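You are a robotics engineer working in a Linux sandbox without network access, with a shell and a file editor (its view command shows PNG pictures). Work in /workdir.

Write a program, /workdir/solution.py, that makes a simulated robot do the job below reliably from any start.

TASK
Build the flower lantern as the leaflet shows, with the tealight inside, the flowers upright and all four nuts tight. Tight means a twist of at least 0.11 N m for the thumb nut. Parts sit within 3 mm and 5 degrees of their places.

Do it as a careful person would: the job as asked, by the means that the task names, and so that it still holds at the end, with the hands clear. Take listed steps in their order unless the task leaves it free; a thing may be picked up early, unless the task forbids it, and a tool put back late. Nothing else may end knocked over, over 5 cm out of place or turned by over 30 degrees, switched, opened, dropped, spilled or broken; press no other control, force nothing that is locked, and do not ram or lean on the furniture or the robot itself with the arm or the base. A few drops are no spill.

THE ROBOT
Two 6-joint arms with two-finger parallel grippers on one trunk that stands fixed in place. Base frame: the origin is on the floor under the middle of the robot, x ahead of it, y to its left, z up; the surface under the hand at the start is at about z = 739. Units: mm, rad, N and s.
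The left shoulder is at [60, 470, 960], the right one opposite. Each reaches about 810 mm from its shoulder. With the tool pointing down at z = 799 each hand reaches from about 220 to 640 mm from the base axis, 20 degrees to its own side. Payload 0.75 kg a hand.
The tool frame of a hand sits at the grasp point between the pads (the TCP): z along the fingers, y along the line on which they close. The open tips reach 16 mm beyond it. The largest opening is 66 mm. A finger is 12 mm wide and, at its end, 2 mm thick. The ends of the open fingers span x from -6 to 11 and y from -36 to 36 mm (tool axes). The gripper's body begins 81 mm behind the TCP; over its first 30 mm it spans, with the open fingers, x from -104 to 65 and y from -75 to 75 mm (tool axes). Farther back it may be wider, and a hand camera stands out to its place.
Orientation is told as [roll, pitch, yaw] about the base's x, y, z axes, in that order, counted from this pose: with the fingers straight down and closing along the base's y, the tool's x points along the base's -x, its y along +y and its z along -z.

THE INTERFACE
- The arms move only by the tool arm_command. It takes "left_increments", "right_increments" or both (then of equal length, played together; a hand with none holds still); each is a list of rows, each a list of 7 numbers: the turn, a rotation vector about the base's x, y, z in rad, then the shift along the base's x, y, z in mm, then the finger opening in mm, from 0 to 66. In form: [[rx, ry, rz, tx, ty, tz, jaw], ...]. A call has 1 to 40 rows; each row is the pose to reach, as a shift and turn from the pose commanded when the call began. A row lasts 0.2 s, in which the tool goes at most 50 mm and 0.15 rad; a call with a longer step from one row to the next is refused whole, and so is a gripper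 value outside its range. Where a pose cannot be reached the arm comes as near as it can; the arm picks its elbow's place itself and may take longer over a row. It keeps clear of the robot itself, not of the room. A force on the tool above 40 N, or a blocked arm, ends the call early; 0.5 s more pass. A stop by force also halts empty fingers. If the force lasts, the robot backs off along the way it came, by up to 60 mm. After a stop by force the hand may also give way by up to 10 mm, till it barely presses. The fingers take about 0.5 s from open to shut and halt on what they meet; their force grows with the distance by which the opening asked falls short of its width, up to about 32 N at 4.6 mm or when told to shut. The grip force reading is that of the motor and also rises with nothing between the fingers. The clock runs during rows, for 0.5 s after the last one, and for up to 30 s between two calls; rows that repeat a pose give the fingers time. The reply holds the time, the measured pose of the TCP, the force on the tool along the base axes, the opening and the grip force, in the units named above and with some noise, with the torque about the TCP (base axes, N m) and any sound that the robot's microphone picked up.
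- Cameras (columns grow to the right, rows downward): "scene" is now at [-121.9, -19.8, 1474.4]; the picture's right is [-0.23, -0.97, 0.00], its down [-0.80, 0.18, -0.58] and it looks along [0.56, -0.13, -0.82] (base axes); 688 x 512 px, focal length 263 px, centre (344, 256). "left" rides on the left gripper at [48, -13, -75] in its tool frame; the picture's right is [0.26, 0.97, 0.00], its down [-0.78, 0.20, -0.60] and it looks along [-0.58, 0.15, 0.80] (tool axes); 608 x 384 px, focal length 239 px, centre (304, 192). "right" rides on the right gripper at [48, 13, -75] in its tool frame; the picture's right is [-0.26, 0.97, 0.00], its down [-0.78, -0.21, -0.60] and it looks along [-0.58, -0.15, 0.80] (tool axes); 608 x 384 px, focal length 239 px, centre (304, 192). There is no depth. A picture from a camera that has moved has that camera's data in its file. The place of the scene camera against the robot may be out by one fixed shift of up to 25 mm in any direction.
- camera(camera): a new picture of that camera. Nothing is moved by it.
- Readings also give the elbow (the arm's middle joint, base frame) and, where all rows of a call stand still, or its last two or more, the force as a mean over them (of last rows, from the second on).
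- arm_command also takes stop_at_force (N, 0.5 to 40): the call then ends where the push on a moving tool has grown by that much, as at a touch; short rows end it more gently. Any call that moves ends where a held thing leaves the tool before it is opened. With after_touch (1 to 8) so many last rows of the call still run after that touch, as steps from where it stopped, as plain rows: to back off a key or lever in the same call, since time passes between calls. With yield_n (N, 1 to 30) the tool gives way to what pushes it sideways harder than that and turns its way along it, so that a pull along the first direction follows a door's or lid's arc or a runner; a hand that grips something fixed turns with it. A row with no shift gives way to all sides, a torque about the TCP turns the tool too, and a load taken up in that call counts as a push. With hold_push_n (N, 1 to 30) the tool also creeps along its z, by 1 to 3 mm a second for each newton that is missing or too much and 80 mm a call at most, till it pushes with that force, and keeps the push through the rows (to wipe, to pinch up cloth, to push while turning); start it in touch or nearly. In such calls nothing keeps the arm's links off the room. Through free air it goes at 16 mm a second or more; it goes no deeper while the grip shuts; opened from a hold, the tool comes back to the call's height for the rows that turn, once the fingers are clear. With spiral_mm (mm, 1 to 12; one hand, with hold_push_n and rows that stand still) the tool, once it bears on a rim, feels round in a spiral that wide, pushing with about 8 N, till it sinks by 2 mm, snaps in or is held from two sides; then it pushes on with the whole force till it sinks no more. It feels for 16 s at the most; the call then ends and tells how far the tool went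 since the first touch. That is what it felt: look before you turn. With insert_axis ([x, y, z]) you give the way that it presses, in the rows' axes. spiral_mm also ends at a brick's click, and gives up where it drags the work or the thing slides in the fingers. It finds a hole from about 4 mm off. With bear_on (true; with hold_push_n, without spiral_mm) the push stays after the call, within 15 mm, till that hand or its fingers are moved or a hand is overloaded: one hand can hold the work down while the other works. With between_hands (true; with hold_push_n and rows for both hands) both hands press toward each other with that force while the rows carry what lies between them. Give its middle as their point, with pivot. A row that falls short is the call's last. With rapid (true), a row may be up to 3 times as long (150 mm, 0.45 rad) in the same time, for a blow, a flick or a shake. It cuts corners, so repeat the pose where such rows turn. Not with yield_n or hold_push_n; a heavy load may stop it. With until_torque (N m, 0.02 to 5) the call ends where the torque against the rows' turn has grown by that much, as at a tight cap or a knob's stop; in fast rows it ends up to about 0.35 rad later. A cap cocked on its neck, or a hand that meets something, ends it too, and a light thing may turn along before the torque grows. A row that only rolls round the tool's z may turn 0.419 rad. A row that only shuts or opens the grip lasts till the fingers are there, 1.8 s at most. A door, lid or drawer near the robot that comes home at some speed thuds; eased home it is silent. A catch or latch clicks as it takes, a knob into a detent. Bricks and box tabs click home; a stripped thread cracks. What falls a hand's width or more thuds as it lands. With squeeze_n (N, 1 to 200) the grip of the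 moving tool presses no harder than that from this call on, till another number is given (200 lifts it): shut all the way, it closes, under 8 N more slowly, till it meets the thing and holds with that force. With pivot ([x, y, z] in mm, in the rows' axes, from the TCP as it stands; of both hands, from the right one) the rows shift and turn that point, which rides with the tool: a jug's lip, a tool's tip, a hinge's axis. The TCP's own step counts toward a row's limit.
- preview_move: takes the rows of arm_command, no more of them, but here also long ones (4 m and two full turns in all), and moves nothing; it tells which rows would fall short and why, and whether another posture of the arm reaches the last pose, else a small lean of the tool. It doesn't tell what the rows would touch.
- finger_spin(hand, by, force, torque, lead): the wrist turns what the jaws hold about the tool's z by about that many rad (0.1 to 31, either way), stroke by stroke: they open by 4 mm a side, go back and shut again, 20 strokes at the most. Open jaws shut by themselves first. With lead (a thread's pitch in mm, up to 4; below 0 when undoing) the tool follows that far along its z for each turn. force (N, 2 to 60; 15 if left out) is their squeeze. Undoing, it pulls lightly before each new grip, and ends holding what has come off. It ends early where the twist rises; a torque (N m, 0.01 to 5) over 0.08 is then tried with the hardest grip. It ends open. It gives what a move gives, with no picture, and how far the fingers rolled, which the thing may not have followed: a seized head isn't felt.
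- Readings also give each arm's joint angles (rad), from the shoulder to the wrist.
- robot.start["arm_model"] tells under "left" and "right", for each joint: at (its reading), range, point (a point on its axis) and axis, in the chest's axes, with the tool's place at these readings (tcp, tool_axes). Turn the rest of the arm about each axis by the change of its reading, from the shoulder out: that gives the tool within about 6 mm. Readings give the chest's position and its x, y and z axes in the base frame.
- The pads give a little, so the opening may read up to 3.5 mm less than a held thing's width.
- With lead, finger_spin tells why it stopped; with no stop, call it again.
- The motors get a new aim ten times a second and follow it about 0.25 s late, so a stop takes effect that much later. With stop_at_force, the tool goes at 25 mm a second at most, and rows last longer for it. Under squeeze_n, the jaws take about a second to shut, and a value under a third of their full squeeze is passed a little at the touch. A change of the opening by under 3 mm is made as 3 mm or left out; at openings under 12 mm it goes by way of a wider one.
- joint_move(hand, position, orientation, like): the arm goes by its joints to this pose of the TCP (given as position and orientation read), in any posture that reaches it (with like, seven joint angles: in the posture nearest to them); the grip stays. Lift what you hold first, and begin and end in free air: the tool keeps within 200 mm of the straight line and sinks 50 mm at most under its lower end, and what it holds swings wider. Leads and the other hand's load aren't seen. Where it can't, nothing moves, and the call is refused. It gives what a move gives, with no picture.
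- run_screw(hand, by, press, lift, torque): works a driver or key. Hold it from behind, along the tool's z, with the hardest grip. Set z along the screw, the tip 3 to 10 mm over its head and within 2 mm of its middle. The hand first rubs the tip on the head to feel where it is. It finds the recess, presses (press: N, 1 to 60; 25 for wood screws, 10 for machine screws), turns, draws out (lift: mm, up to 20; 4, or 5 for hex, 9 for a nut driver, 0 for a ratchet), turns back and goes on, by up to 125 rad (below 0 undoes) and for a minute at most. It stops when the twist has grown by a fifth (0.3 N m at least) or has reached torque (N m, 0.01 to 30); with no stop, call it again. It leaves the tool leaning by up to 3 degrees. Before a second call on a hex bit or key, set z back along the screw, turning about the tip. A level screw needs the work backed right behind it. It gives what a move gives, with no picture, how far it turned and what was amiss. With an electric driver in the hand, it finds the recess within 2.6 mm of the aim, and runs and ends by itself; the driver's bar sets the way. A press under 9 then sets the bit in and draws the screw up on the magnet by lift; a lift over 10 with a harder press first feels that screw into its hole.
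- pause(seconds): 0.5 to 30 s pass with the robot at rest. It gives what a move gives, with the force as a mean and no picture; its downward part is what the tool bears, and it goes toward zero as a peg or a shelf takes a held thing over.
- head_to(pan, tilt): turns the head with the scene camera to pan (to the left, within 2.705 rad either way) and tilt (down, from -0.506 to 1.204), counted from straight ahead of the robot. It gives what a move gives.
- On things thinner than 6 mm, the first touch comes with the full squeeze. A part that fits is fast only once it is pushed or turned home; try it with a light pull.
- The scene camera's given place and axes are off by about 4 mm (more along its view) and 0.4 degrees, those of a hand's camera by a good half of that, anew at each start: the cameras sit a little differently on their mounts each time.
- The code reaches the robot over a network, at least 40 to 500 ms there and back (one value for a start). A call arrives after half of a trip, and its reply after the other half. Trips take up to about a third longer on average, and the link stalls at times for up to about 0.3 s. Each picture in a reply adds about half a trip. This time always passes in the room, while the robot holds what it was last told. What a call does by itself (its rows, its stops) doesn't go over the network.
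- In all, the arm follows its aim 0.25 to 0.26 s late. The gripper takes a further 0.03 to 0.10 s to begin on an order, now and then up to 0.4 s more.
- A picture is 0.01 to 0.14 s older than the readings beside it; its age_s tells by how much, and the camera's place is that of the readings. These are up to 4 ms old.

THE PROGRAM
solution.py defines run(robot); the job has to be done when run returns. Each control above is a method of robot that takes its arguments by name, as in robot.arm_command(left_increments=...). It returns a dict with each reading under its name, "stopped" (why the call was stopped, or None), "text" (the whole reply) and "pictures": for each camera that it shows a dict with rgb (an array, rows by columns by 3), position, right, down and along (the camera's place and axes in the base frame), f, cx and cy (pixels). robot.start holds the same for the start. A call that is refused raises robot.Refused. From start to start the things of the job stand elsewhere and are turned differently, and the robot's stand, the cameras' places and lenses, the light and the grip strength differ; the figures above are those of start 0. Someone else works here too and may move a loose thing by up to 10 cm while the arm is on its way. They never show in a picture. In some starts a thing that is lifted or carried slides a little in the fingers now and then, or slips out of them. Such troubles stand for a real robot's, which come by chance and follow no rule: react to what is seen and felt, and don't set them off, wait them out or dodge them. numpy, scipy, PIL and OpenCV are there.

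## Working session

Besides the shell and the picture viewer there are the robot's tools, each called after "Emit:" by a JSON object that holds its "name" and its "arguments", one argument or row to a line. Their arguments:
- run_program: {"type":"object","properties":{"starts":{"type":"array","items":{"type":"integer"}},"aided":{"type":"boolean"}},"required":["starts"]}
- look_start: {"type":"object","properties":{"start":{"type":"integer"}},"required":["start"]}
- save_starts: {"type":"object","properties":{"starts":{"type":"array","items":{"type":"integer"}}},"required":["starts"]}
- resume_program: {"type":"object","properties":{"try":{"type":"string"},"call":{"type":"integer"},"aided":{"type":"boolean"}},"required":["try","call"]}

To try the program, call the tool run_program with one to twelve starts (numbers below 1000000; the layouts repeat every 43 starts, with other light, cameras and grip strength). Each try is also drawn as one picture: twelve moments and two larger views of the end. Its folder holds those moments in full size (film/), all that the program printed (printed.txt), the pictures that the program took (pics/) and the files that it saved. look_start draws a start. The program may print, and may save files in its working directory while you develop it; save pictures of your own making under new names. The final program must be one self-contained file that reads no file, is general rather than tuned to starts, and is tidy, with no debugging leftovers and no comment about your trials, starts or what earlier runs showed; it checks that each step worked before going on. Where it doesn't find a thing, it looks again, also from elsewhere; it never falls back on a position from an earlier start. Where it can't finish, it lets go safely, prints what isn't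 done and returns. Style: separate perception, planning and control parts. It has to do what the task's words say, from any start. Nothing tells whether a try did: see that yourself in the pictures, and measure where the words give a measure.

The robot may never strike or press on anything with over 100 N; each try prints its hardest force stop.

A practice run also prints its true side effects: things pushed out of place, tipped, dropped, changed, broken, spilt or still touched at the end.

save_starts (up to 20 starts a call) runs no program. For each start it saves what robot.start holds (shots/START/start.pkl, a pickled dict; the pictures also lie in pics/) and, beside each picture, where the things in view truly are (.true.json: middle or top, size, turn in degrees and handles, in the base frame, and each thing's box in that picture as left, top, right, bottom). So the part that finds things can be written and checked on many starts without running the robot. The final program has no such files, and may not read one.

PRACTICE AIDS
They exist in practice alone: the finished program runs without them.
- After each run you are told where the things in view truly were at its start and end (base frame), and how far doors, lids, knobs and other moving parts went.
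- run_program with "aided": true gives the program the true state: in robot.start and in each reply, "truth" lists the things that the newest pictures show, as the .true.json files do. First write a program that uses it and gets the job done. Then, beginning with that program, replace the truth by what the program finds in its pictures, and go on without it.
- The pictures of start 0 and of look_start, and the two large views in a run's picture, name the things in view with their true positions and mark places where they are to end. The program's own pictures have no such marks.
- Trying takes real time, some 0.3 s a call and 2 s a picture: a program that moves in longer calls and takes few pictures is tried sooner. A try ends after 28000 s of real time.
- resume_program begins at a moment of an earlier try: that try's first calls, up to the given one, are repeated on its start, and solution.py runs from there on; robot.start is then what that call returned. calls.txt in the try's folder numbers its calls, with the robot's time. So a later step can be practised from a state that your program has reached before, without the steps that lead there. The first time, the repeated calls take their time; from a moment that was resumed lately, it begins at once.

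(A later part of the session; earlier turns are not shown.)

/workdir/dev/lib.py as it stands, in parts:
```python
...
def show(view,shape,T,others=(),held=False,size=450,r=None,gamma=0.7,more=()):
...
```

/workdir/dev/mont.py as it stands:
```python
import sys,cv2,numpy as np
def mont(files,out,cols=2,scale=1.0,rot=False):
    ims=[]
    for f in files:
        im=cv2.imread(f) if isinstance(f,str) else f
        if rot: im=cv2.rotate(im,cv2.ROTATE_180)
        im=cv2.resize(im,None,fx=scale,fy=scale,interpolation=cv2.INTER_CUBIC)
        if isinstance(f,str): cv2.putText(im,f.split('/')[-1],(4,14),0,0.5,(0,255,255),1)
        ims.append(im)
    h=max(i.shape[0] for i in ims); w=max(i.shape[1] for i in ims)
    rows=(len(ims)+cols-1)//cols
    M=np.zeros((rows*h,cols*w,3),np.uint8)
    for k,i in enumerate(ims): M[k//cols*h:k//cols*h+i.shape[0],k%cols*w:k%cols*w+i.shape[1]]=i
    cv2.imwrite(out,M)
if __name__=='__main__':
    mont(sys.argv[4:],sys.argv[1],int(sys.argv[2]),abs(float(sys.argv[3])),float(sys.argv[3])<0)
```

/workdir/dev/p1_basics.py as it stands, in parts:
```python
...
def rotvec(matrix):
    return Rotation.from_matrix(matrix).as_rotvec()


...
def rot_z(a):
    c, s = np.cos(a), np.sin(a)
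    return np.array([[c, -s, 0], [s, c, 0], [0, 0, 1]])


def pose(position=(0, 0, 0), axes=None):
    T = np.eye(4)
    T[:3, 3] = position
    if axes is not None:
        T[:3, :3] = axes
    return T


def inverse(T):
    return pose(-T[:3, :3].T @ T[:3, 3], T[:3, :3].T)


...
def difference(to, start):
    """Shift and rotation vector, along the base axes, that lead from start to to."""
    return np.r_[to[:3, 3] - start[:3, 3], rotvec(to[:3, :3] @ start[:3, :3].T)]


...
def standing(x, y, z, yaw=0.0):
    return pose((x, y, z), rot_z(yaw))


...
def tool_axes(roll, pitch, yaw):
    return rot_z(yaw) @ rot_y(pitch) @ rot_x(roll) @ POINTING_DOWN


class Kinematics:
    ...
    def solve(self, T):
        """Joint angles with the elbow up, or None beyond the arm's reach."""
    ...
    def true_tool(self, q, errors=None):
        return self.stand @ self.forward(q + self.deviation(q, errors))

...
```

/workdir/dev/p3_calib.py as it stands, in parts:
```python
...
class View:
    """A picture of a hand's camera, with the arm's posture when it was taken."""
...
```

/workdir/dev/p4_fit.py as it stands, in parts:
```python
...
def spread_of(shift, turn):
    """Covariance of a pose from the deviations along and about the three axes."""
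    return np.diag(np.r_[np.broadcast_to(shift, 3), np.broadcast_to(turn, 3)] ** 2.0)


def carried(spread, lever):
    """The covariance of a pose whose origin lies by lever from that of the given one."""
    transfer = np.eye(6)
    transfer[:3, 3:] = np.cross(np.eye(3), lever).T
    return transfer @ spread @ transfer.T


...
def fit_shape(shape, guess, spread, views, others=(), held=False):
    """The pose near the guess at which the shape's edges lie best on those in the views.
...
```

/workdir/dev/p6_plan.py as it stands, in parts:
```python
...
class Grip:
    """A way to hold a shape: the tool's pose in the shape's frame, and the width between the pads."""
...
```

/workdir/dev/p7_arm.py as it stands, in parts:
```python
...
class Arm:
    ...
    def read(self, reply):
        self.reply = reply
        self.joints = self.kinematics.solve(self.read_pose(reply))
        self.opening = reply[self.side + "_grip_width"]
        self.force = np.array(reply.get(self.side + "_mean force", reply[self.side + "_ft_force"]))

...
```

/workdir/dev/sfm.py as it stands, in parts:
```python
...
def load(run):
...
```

View /tmp/run.png

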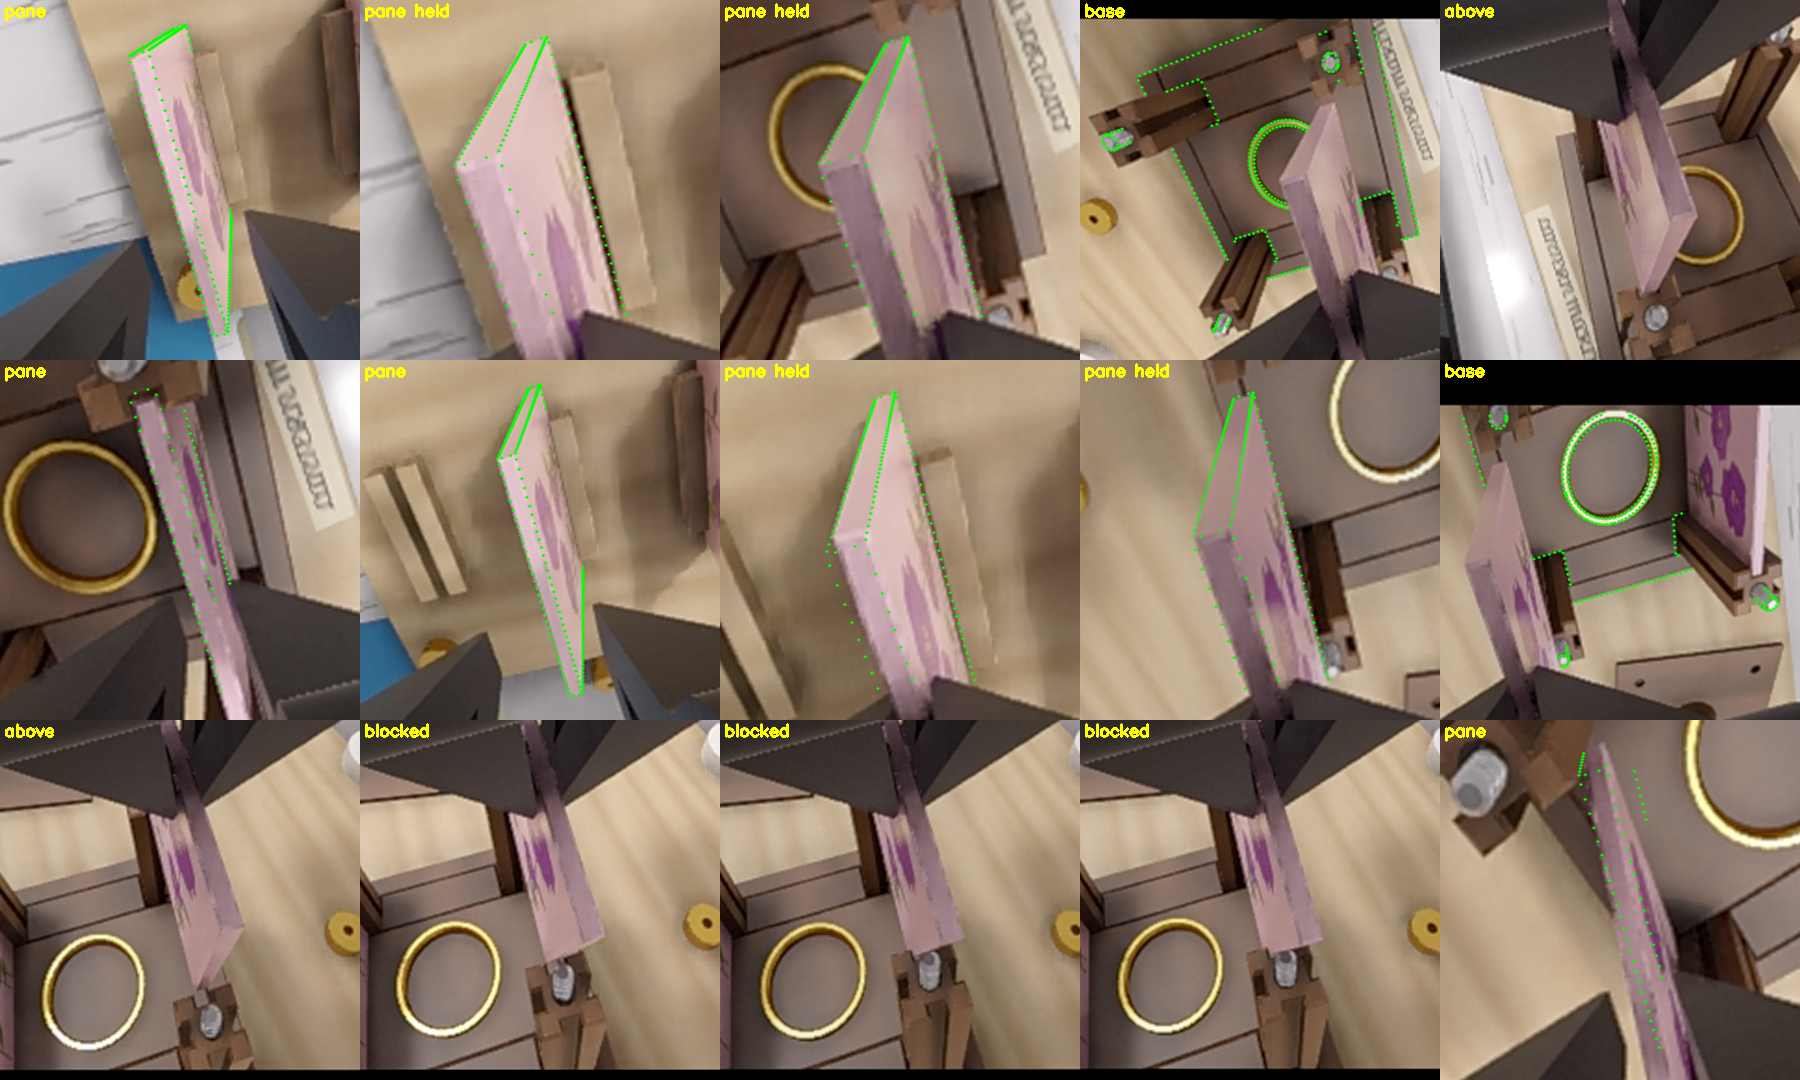

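View /workdir/runs/017_start3/film.png

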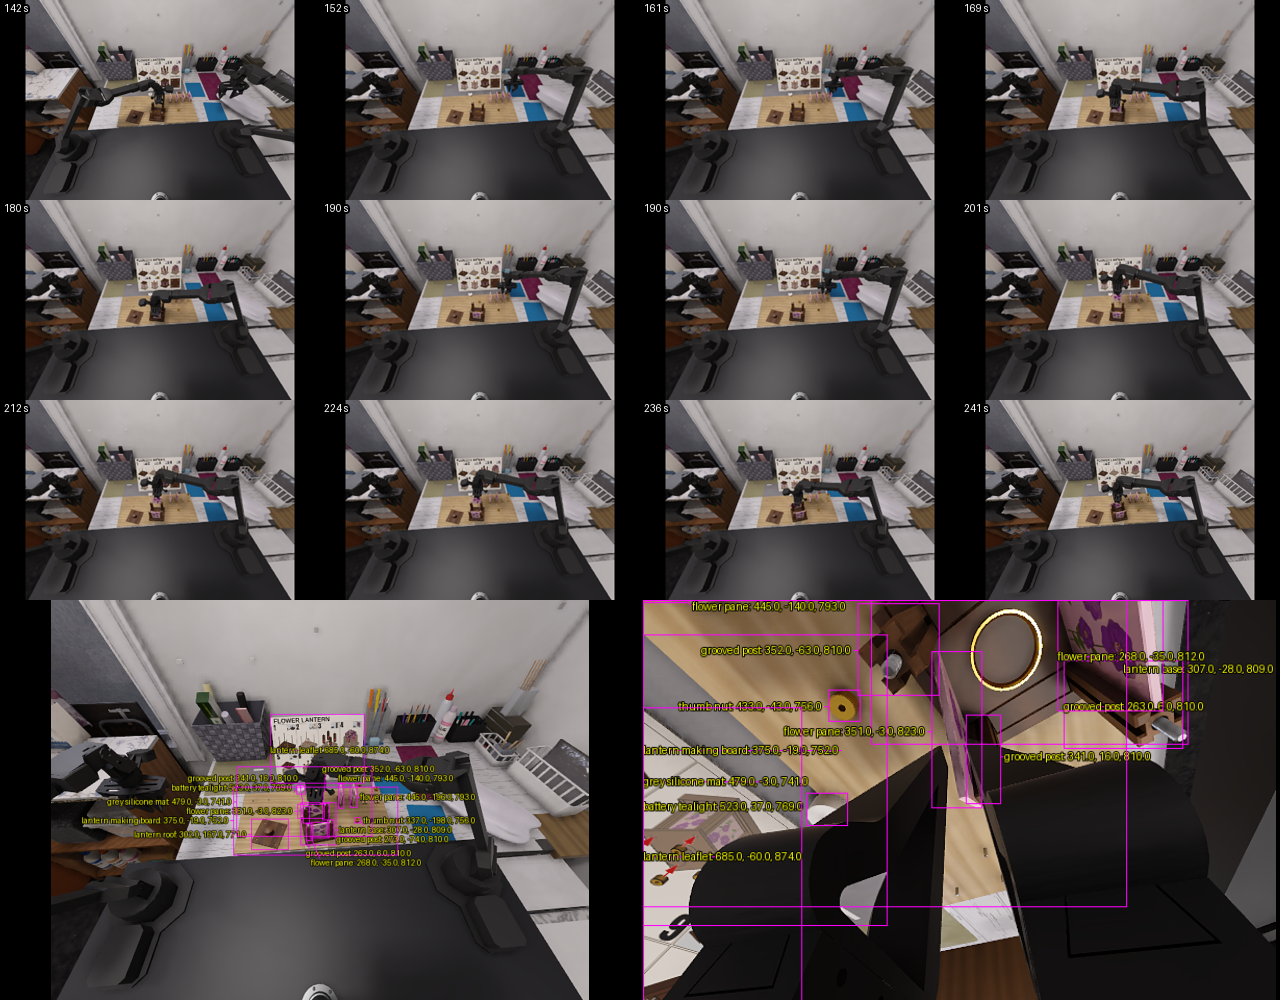

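```bash
cd /workdir; ls runs/017_start3/pics | head -40; cat runs/017_start3/pics/$(ls runs/017_start3/pics | grep json | sed -n 4p); cat dev/off10.py; python - <<'EOF'
import json
for t in json.load(open('/workdir/shots/3/pics/000_scene.true.json'))['things']: print(t)
EOF
```

```text
112_left.json
112_left.png
114_left.json
114_left.png
115_right.json
115_right.png
119_right.json
119_right.png
128_right.json
128_right.png
129_right.json
129_right.png
131_right.json
131_right.png
137_right.json
137_right.png
144_right.json
144_right.png
146_right.json
146_right.png
154_right.json
154_right.png
155_right.json
155_right.png
158_right.json
158_right.png
164_right.json
164_right.png
166_right.json
166_right.png
173_right.json
173_right.png
179_right.json
179_right.png
191_right.json
191_right.png
{"position": [403.7, -296.2, 944.5], "right": [0.2445, 0.9692, -0.0277], "down": [0.8056, -0.1872, 0.5621], "along": [0.5396, -0.1597, -0.8266], "f": 239.1, "cx": 304.0, "cy": 192.0, "age_s": 0.104}import sys,pickle,time,os; sys.path.insert(0,'/workdir/dev')
exec(open('/workdir/dev/lib.py').read())
np.set_printoptions(precision=2,suppress=True,linewidth=200)
L=pickle.load(open('/workdir/runs/010_start3/log.pkl','rb')); st=L[0][2]
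KIN={}
for k,s in SIDES.items():
    T=pose(st[k+'_position'],tool_axes(*st[k+'_orientation']))
    KIN[k]=Kinematics([60,470*s,960],inverse(T)@camera_pose(st['pictures'][k]))
V=[]
for kind,cmd,r,tag in L:
    if kind=='pic':
        v=View(r['pictures'][tag[0]],tag[0],KIN[tag[0]],tag[2][tag[0]+'_grip_width']); v.tag=tag[1]; v.last=tag[2]; V.append(v)
sv=[v for v in V if v.tag=='survey']
masks={s:cv2.erode((np.percentile([v.rgb.mean(2) for v in sv if v.side==s],85,axis=0)>90).astype(np.uint8),np.ones((9,9))) for s in SIDES}
if os.path.exists('/tmp/cal10.pkl') and __name__!='__main__':
    E=pickle.load(open('/tmp/cal10.pkl','rb'))
    for k in KIN: KIN[k].errors=E[k]
else:
    t=time.time(); X=calibrate(sv,[masks[v.side] for v in sv]); print(len(X),time.time()-t)
    for k in KIN: print(k); print((KIN[k].errors*np.r_[[1000]*12,1,1,1,[1000]*3]).reshape(3,6))
    pickle.dump({k:KIN[k].errors for k in KIN},open('/tmp/cal10.pkl','wb'))
    m=(abs(X[:,0]-375)<150)&(abs(X[:,1]+20)<320); print(np.histogram(X[m,2],np.arange(735,780,1))[0])
    from mont import mont
    mont([v.rgb[...,::-1].copy() for v in sv],'/tmp/a.png',5,0.55)
    mont([v.rgb[::-1,::-1,::-1].copy() for v in V if v.tag=='grip'][:9],'/tmp/b.png',3,1)
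for v in V: v.locate()
def level():
    f=fit_shape(BOARD,standing(377,-16,739),spread_of([3,3,3],[0.01,0.01,0.01]),[v for v in V if v.tag in('survey','close')])
    S=standing(375,-20,750.4)@inverse(f.pose@pose((0,0,11)))
    for k in KIN: KIN[k].stand=S
    for v in V: v.locate()
{'name': 'lantern base', 'centre': [307.0, -18.0, 809.0], 'size': [120.0, 120.0, 119.0], 'yaw': -99.0, 'tilt': 0, 'foot_top_z': [750.0, 869.0], 'box': [316, 261, 357, 312]}
{'name': 'battery tealight', 'centre': [523.0, 37.0, 769.0], 'size': [38.0, 38.0, 37.0], 'yaw': 12.0, 'tilt': 0, 'foot_top_z': [751.0, 788.0], 'box': [314, 237, 325, 248]}
{'name': 'lantern roof', 'centre': [302.0, 166.0, 771.0], 'size': [112.0, 112.0, 42.0], 'yaw': -19.0, 'tilt': 0, 'foot_top_z': [750.0, 792.0], 'box': [256, 280, 303, 319]}
{'name': 'grooved post', 'centre': [475.0, 255.0, 796.0], 'size': [18.0, 18.0, 92.0], 'yaw': -90.0, 'tilt': 0, 'foot_top_z': [750.0, 843.0], 'box': [249, 239, 262, 260]}
{'name': 'flower pane', 'centre': [445.0, -140.0, 793.0], 'size': [68.0, 4.0, 85.0], 'yaw': 0.0, 'tilt': 2, 'foot_top_z': [750.0, 836.0], 'box': [367, 235, 374, 266]}
{'name': 'grooved post', 'centre': [475.0, 183.0, 796.0], 'size': [18.0, 18.0, 92.0], 'yaw': -90.0, 'tilt': 0, 'foot_top_z': [750.0, 843.0], 'box': [271, 238, 282, 259]}
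{'name': 'flower pane', 'centre': [445.0, -196.0, 793.0], 'size': [68.0, 4.0, 85.0], 'yaw': 0.0, 'tilt': 2, 'foot_top_z': [750.0, 836.0], 'box': [382, 234, 391, 265]}
{'name': 'grooved post', 'centre': [400.0, 255.0, 796.0], 'size': [18.0, 18.0, 92.0], 'yaw': -90.0, 'tilt': 0, 'foot_top_z': [750.0, 842.0], 'box': [245, 257, 259, 278]}
{'name': 'flower pane', 'centre': [445.0, -252.0, 793.0], 'size': [68.0, 4.0, 85.0], 'yaw': 0.0, 'tilt': 2, 'foot_top_z': [750.0, 836.0], 'box': [398, 233, 408, 264]}
{'name': 'grooved post', 'centre': [400.0, 183.0, 796.0], 'size': [18.0, 18.0, 92.0], 'yaw': -90.0, 'tilt': 0, 'foot_top_z': [750.0, 842.0], 'box': [268, 255, 280, 276]}
{'name': 'flower pane', 'centre': [445.0, -308.0, 793.0], 'size': [68.0, 4.0, 85.0], 'yaw': 0.0, 'tilt': 2, 'foot_top_z': [750.0, 836.0], 'box': [413, 232, 425, 263]}
{'name': 'thumb nut', 'centre': [337.0, -199.0, 756.0], 'size': [19.0, 19.0, 12.0], 'yaw': -39.0, 'tilt': 0, 'foot_top_z': [750.0, 762.0], 'box': [389, 278, 395, 285]}
{'name': 'thumb nut', 'centre': [433.0, -44.0, 756.0], 'size': [19.0, 19.0, 12.0], 'yaw': 175.0, 'tilt': 0, 'foot_top_z': [750.0, 762.0], 'box': [340, 258, 346, 265]}
{'name': 'thumb nut', 'centre': [536.0, -246.0, 752.0], 'size': [19.0, 19.0, 12.0], 'yaw': -30.0, 'tilt': 29, 'foot_top_z': [740.0, 763.0]}
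{'name': 'lantern making board', 'centre': [375.0, -20.0, 752.0], 'size': [640.0, 300.0, 22.0], 'yaw': -90.0, 'tilt': 0, 'foot_top_z': [741.0, 764.0], 'box': [233, 239, 443, 326]}
{'name': 'grey silicone mat', 'centre': [478.0, -3.0, 741.0], 'size': [473.0, 615.0, 1.0], 'yaw': 180.0, 'tilt': 0, 'foot_top_z': [739.0, 742.0], 'box': [237, 207, 410, 303]}
```

```bash
cd /workdir; cat > dev/off.py <<'EOF'
# offline: views of a run's pictures with the cached calibration
exec(open('/workdir/dev/lib.py').read())
import json,re
class FakeRobot:
    def __init__(s,start): s.start=start
def offline_kin(start):
    st=pickle.load(open('/workdir/shots/%d/start.pkl'%start,'rb')); E=pickle.load(open('/workdir/dev/cal/%d.pkl'%start,'rb')); K={}
    for k in SIDES: K[k]=Arm(FakeRobot(st),k).kinematics; K[k].errors,K[k].stand=E[k]
    return K
def load_view(run,n,K,opening):
    f=glob.glob('/workdir/runs/%s/pics/%03d_*.json'%(run,n))[0]; side=re.search(r'_(left|right)\.json',f).group(1)
    p=json.load(open(f)); p['rgb']=cv2.imread(f[:-4]+'png')[...,::-1].copy(); return View(p,side,K[side],opening)
EOF
cat > /tmp/t.py <<'EOF'
exec(open('/workdir/dev/off.py').read())
K=offline_kin(3); ims=[]
for n,op in ((128,2.9),(131,2.9),(137,2.9),(154,2.9),(158,2.9),(164,2.9)):
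    v=load_view('017_start3',n,K,op)
    im=v.rgb[...,::-1].copy(); ims.append(cv2.resize(im[0:384,150:450],None,fx=2,fy=2,interpolation=cv2.INTER_CUBIC))
mont(ims,'/tmp/a.png',3)
EOF
export OMP_NUM_THREADS=1 OPENBLAS_NUM_THREADS=1; python /tmp/t.py; grep camera runs/017_start3/calls.txt | tail -20
```

```text
76 118.9 s camera
78 123.7 s camera
88 142.7 s camera
90 144.3 s camera
91 144.7 s camera
94 152.2 s camera
102 161.1 s camera
103 161.5 s camera
105 165.7 s camera
110 170.7 s camera
116 184.5 s camera
118 188.7 s camera
125 196.8 s camera
126 197.2 s camera
128 201.4 s camera
134 207.5 s camera
136 209.7 s camera
142 216.0 s camera
148 222.0 s camera
158 240.5 s camera
```

View /tmp/a.png

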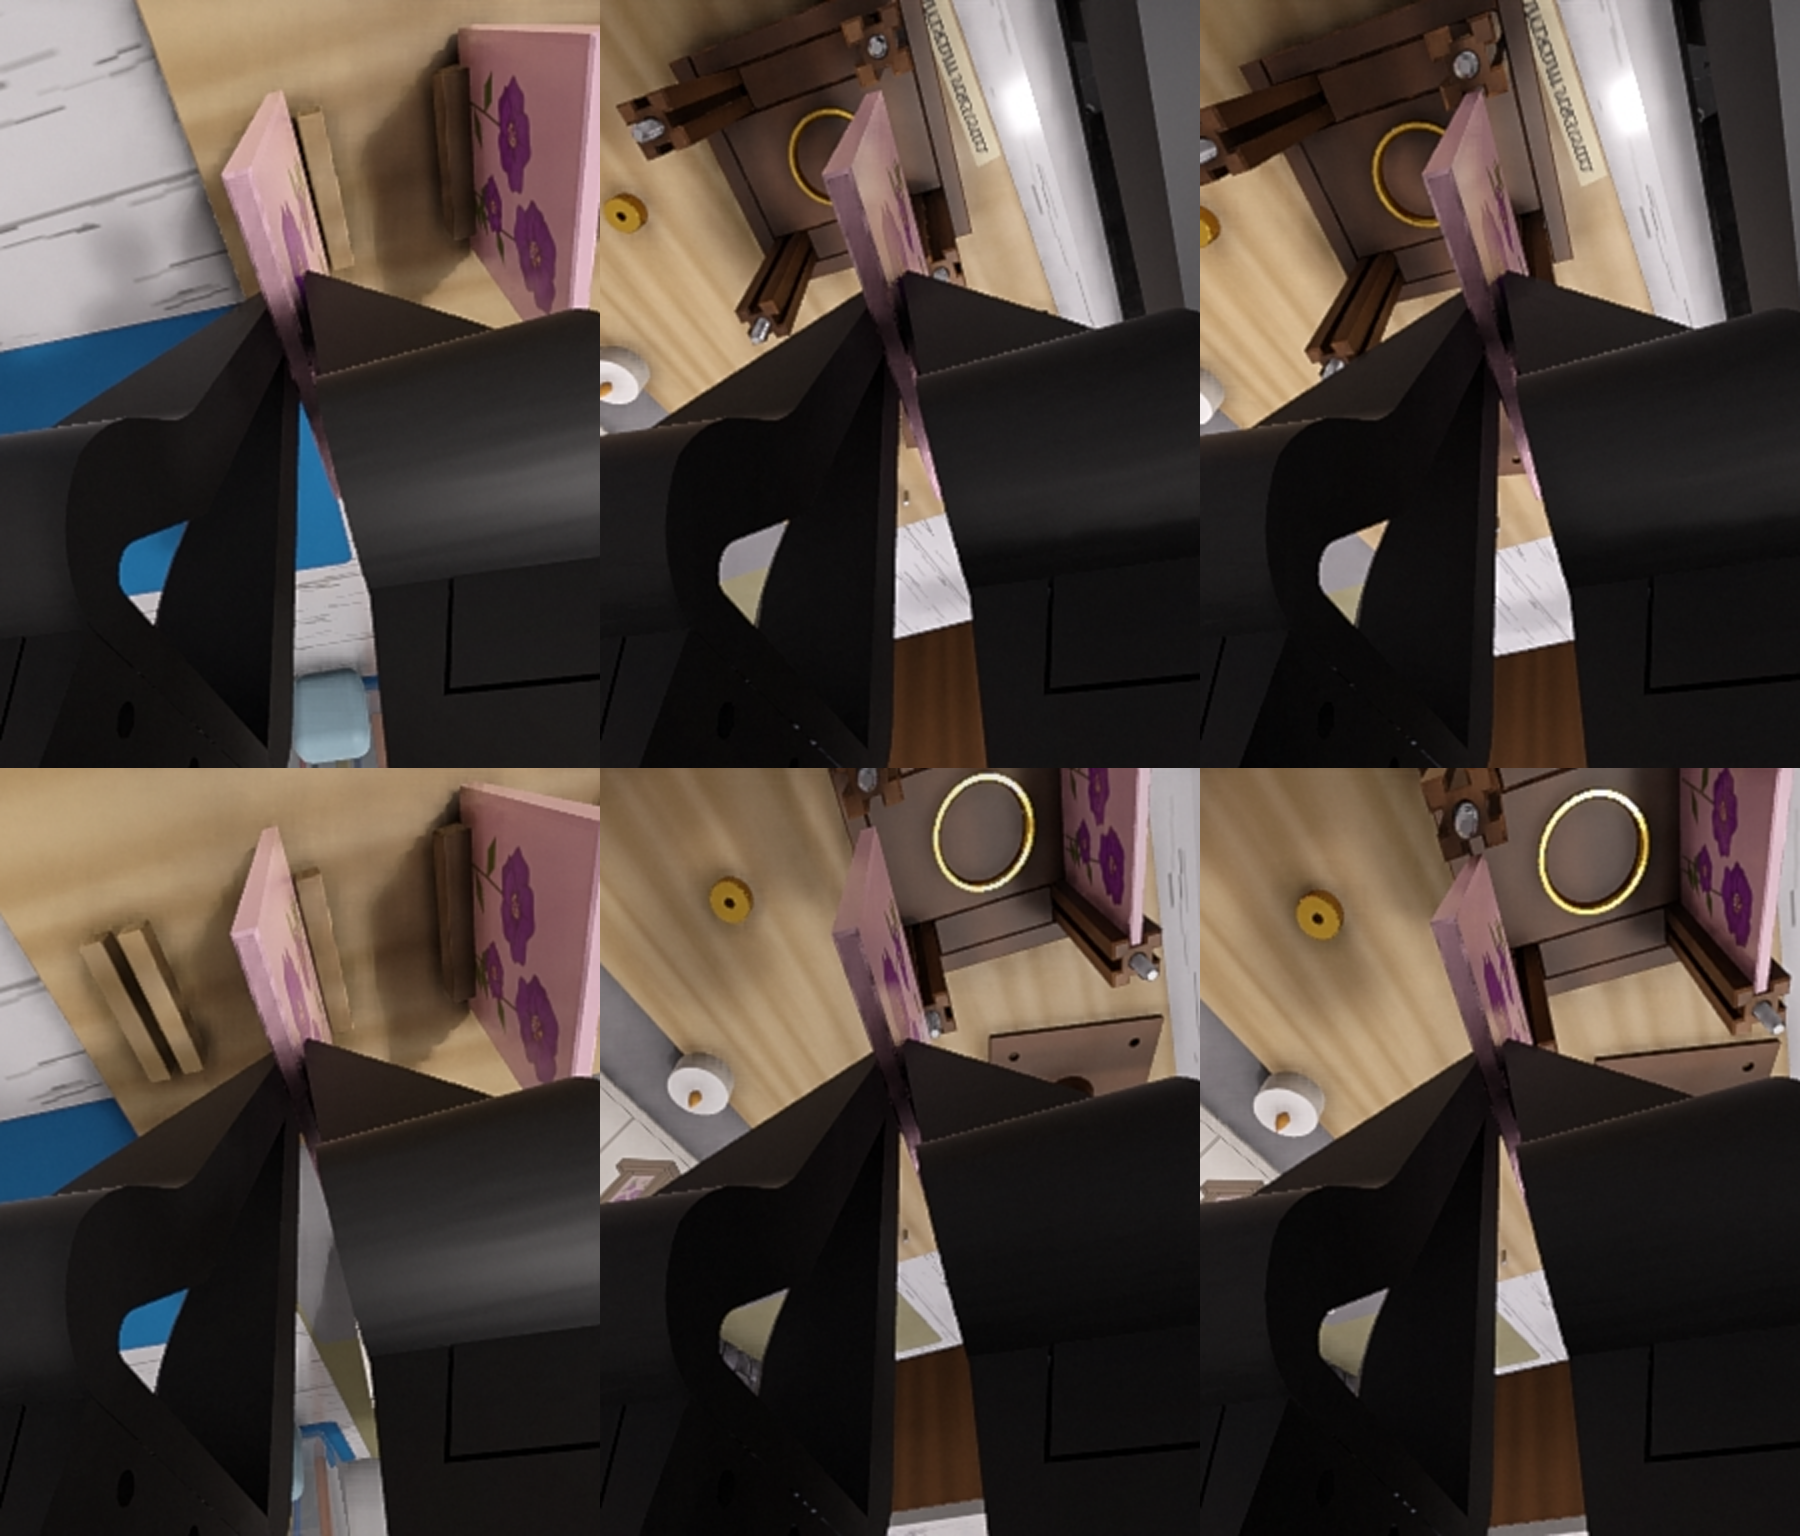

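```bash
cd /workdir; cat > /tmp/t.py <<'EOF'
exec(open('/workdir/dev/off.py').read())
K=offline_kin(3); ims=[]
for n,tilt in ((128,0),(131,0),(137,0),(154,5),(158,5),(164,5),(166,5)):
    v=load_view('017_start3',n,K,2.9)
    g=Grip(UP * (PANE_HEIGHT - 12), (2, 0, 6), PANE_THICKNESS, np.radians(tilt)); held=inverse(g.tool)
    for sy,sr,sp in ((0.7,0.012,0.04),(0.25,0.004,0.04),(0.25,0.004,0.15)):
        spread = carried(spread_of([1.5, sy, 1.0], [sr, sp, sr]), held[:3, 3] - (0, 0, 8))
        f=fit_shape(PANE,held,spread,[v],held=True)
        print(n,mm(difference(f.pose,held)),'%.2f %d'%(f.support,f.seen),mm(np.sqrt(np.diag(f.spread))))
    ims.append(show(v,PANE,f.pose,held=True,size=450))
mont(ims,'/tmp/a.png',4)
L=pickle.load(open('runs/017_start3/log.pkl','rb'))
base=standing(306.47,-18.15,749.65,np.radians(-99.67)); seat=base@SEATS[PANE][0]
g=Grip(UP * (PANE_HEIGHT - 12), (2, 0, 6), PANE_THICKNESS, np.radians(5)); held=inverse(g.tool)
k=K['right']
for n,kw,r in L:
    if 196<r['t']<212:
        T=k.true_tool(k.solve(pose(r['right_position'],tool_axes(*r['right_orientation']))))
        P=inverse(seat)@T@held
        print(r['t'],len(kw.get('right_increments',[])),np.round(kw['right_increments'][-1][3:6],1),P[:3,3],(rotvec(P[:3,:3]@(rot_z(np.pi) if P[0,0]<0 else np.eye(3)))*1000).round(0),r['right_ft_force'],r['right_torque'])
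EOF
export OMP_NUM_THREADS=1 OPENBLAS_NUM_THREADS=1; python /tmp/t.py
```

```text
Traceback (most recent call last):
  File "/tmp/t.py", line 9, in <module>
    print(n,mm(difference(f.pose,held)),'%.2f %d'%(f.support,f.seen),mm(np.sqrt(np.diag(f.spread))))
            ^^
NameError: name 'mm' is not defined
```

View /tmp/a.png

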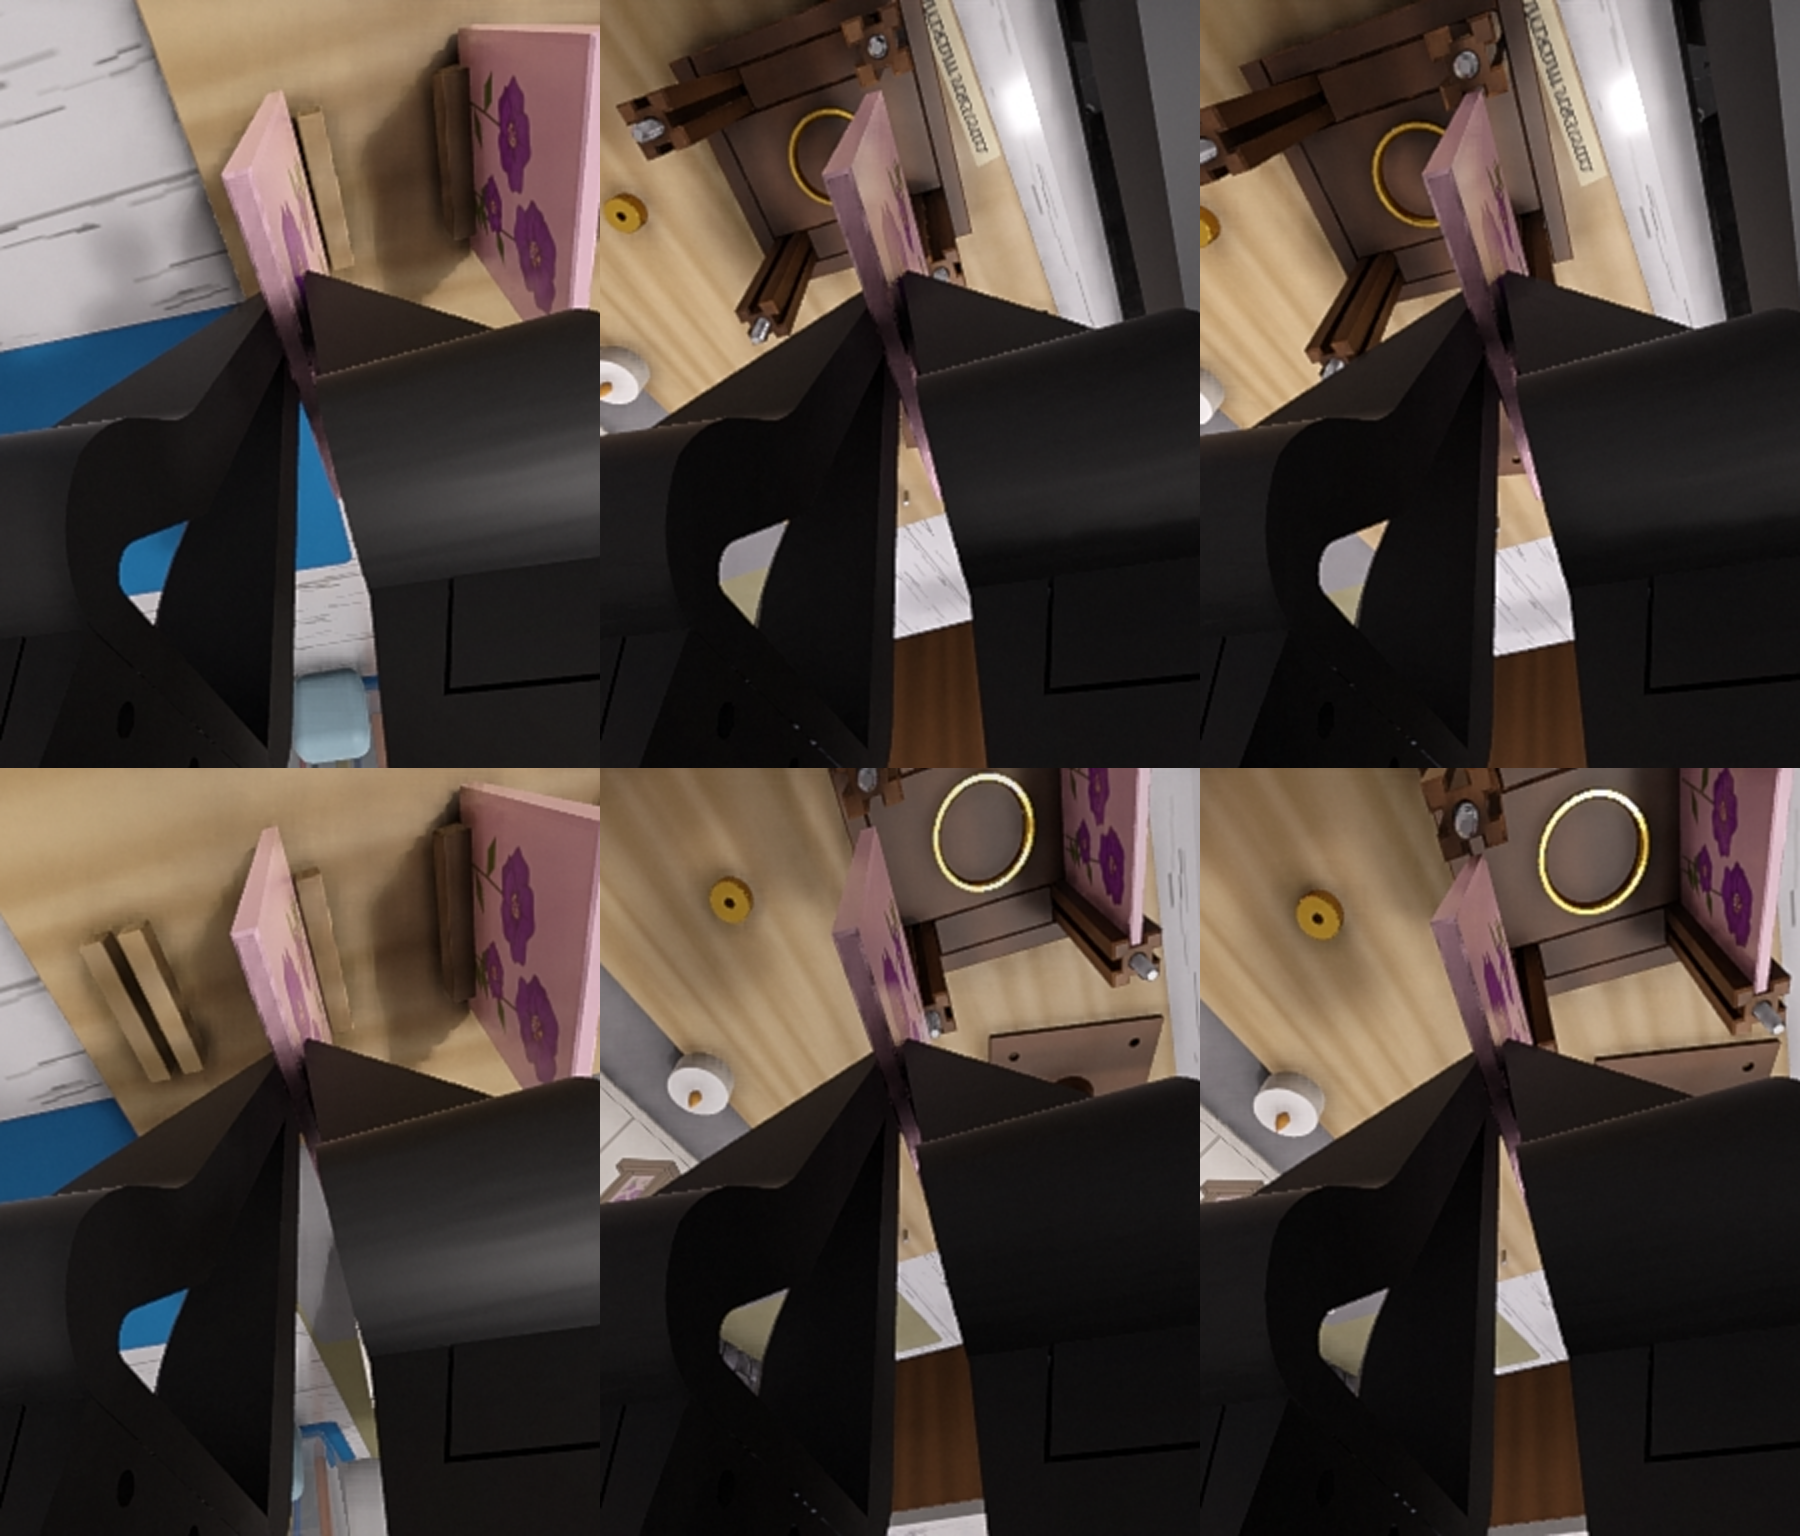

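```bash
cd /workdir; echo 'def mm(d): return (d*[1,1,1,1e3,1e3,1e3]).round(2)' >> dev/lib.py; export OMP_NUM_THREADS=1 OPENBLAS_NUM_THREADS=1; python /tmp/t.py
```

```text
128 [ 0.03  0.7  -0.35 -7.44 12.69 -0.56] 0.75 231 [0.21 0.14 0.85 1.84 2.35 3.4 ]
128 [-0.03  0.64 -0.32 -6.59 11.98 -0.18] 0.75 231 [0.2  0.13 0.74 1.59 2.25 2.56]
128 [-0.03  0.64 -0.31 -6.63 12.03 -0.18] 0.75 230 [0.2  0.13 0.74 1.59 2.26 2.56]
131 [ 0.03  0.28 -0.53 -0.61 12.78 -1.7 ] 0.98 230 [0.2  0.15 0.82 1.64 2.21 3.26]
131 [ 0.    0.23 -0.28 -0.88 12.95 -0.65] 0.98 230 [0.19 0.13 0.73 1.45 2.14 2.51]
131 [ 0.01  0.23 -0.28 -0.89 12.93 -0.62] 0.98 230 [0.19 0.13 0.73 1.45 2.14 2.51]
137 [ 0.16  0.25 -0.58 -0.4  14.07 -0.34] 0.94 230 [0.21 0.15 0.82 1.66 2.3  3.3 ]
137 [ 0.11  0.2  -0.32 -0.54 14.02  0.02] 0.94 230 [0.2  0.13 0.73 1.46 2.23 2.53]
137 [ 0.14  0.21 -0.33 -0.66 14.4   0.23] 0.94 230 [0.2  0.13 0.73 1.46 2.22 2.53]
154 [  1.1    2.13   0.57 -10.88  14.69 -14.92] 0.76 275 [0.19 0.13 0.87 1.41 2.51 2.76]
154 [ 1.02  1.45  1.73 -8.97 13.4   2.96] 0.76 273 [0.19 0.12 0.78 1.3  2.46 2.24]
154 [ 1.02  1.45  1.7  -8.98 13.78  2.81] 0.76 273 [0.19 0.12 0.78 1.3  2.47 2.24]
158 [ 1.42  1.17  2.87  2.87  8.18 -2.47] 0.83 273 [0.2  0.13 0.82 1.45 2.48 2.68]
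158 [ 1.16  1.    1.77 -2.98 17.71  1.91] 0.70 274 [0.19 0.12 0.8  1.36 2.54 2.28]
158 [1.31 0.97 4.53 1.17 9.78 0.34] 0.84 272 [0.2  0.12 0.74 1.36 2.39 2.19]
164 [ -5.12   1.56   3.    -3.4  -78.64  -4.45] 0.91 235 [0.2  0.14 0.84 1.67 2.27 3.06]
164 [ -5.25   1.34   4.47  -4.73 -77.79  -0.31] 0.91 235 [0.2  0.13 0.76 1.5  2.23 2.42]
164 [ -5.27   1.34   4.48  -4.71 -78.12  -0.29] 0.91 234 [0.2  0.13 0.76 1.5  2.23 2.42]
166 [ -1.06   1.93   2.94  -5.66 -31.61   3.63] 0.72 256 [0.2  0.14 0.84 1.61 2.56 2.96]
166 [ 1.78 -0.26 -0.87  2.   41.61  1.69] 0.41 288 [0.2  0.13 0.8  1.63 3.47 2.53]
166 [ -10.73    1.67    4.39  -10.29 -153.74    0.42] 0.89 213 [0.19 0.14 0.78 1.62 2.07 2.51]
196.5 5 [ 4.2  2.5 39.2] [208.13 130.95  -1.15] [  -52.    16. -1396.] [-1.2, 0.3, -4.2] [0.22, -0.19, -0.01]
201.2 15 [-98.1 229.6 103.2] [ -1.83   2.96 117.39] [-14.  21. -16.] [-5.7, -8.9, -2.8] [0.1, -0.13, -0.04]
202.6 1 [ -2.5  -1.8 -16.7] [ -0.85   2.7  104.59] [ 4. 12. -5.] [2.6, 1.9, 1.9] [-0.09, 0.1, 0.01]
204.3 5 [ -2.3   1.  -12.8] [-2.36  0.71 95.9 ] [ 0. 15. -5.] [-0.1, -1.4, 5.1] [0.03, -0.11, -0.03]
205.4 1 [ 1.3 -2.1 -4.2] [-2.6   1.63 95.22] [-2. 21. -5.] [3.3, 3.9, 15.7] [0.0, 0.1, 0.02]
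206.3 1 [-0.8 -1.2 -3.4] [-0.58  1.79 93.84] [ 0. 25. -7.] [3.5, 1.9, 17.3] [0.07, 0.1, 0.01]
207.3 1 [-0.8  0.8 -2.3] [-0.58  1.91 92.35] [ 0. 26. -7.] [2.5, 1.7, 16.1] [0.03, 0.1, 0.02]
209.5 5 [ -0.8   0.2 -14.2] [ 0.72  2.43 87.89] [ 2. 16. -7.] [-1.1, -5.5, 18.3] [-0.01, 0.21, 0.06]
211.4 4 [-0.8  4.6  7.7] [-0.34  2.03 88.15] [-2.  9. -7.] [-4.2, -11.8, 11.6] [0.17, -0.11, 0.13]
```

```bash
cd /workdir; cat > /tmp/t.py <<'EOF'
exec(open('/workdir/dev/off.py').read())
K=offline_kin(3); ims=[]
for n,tilt in ((128,0),(131,0),(154,5),(158,5)):
    v=load_view('017_start3',n,K,2.9)
    g=Grip(UP * (PANE_HEIGHT - 12), (2, 0, 6), PANE_THICKNESS, np.radians(tilt)); held=inverse(g.tool)
    spread = carried(spread_of([1.5, .25, 1.0], [.004, .04, .004]), held[:3, 3] - (0, 0, 8))
    f=fit_shape(PANE,held,spread,[v],held=True)
    im=show(v,PANE,f.pose,held=True,size=900,gamma=1); ims.append(im[:,200:650])
mont(ims,'/tmp/a.png',4)
EOF
export OMP_NUM_THREADS=1 OPENBLAS_NUM_THREADS=1; python /tmp/t.py
```

```text
(no output)
```

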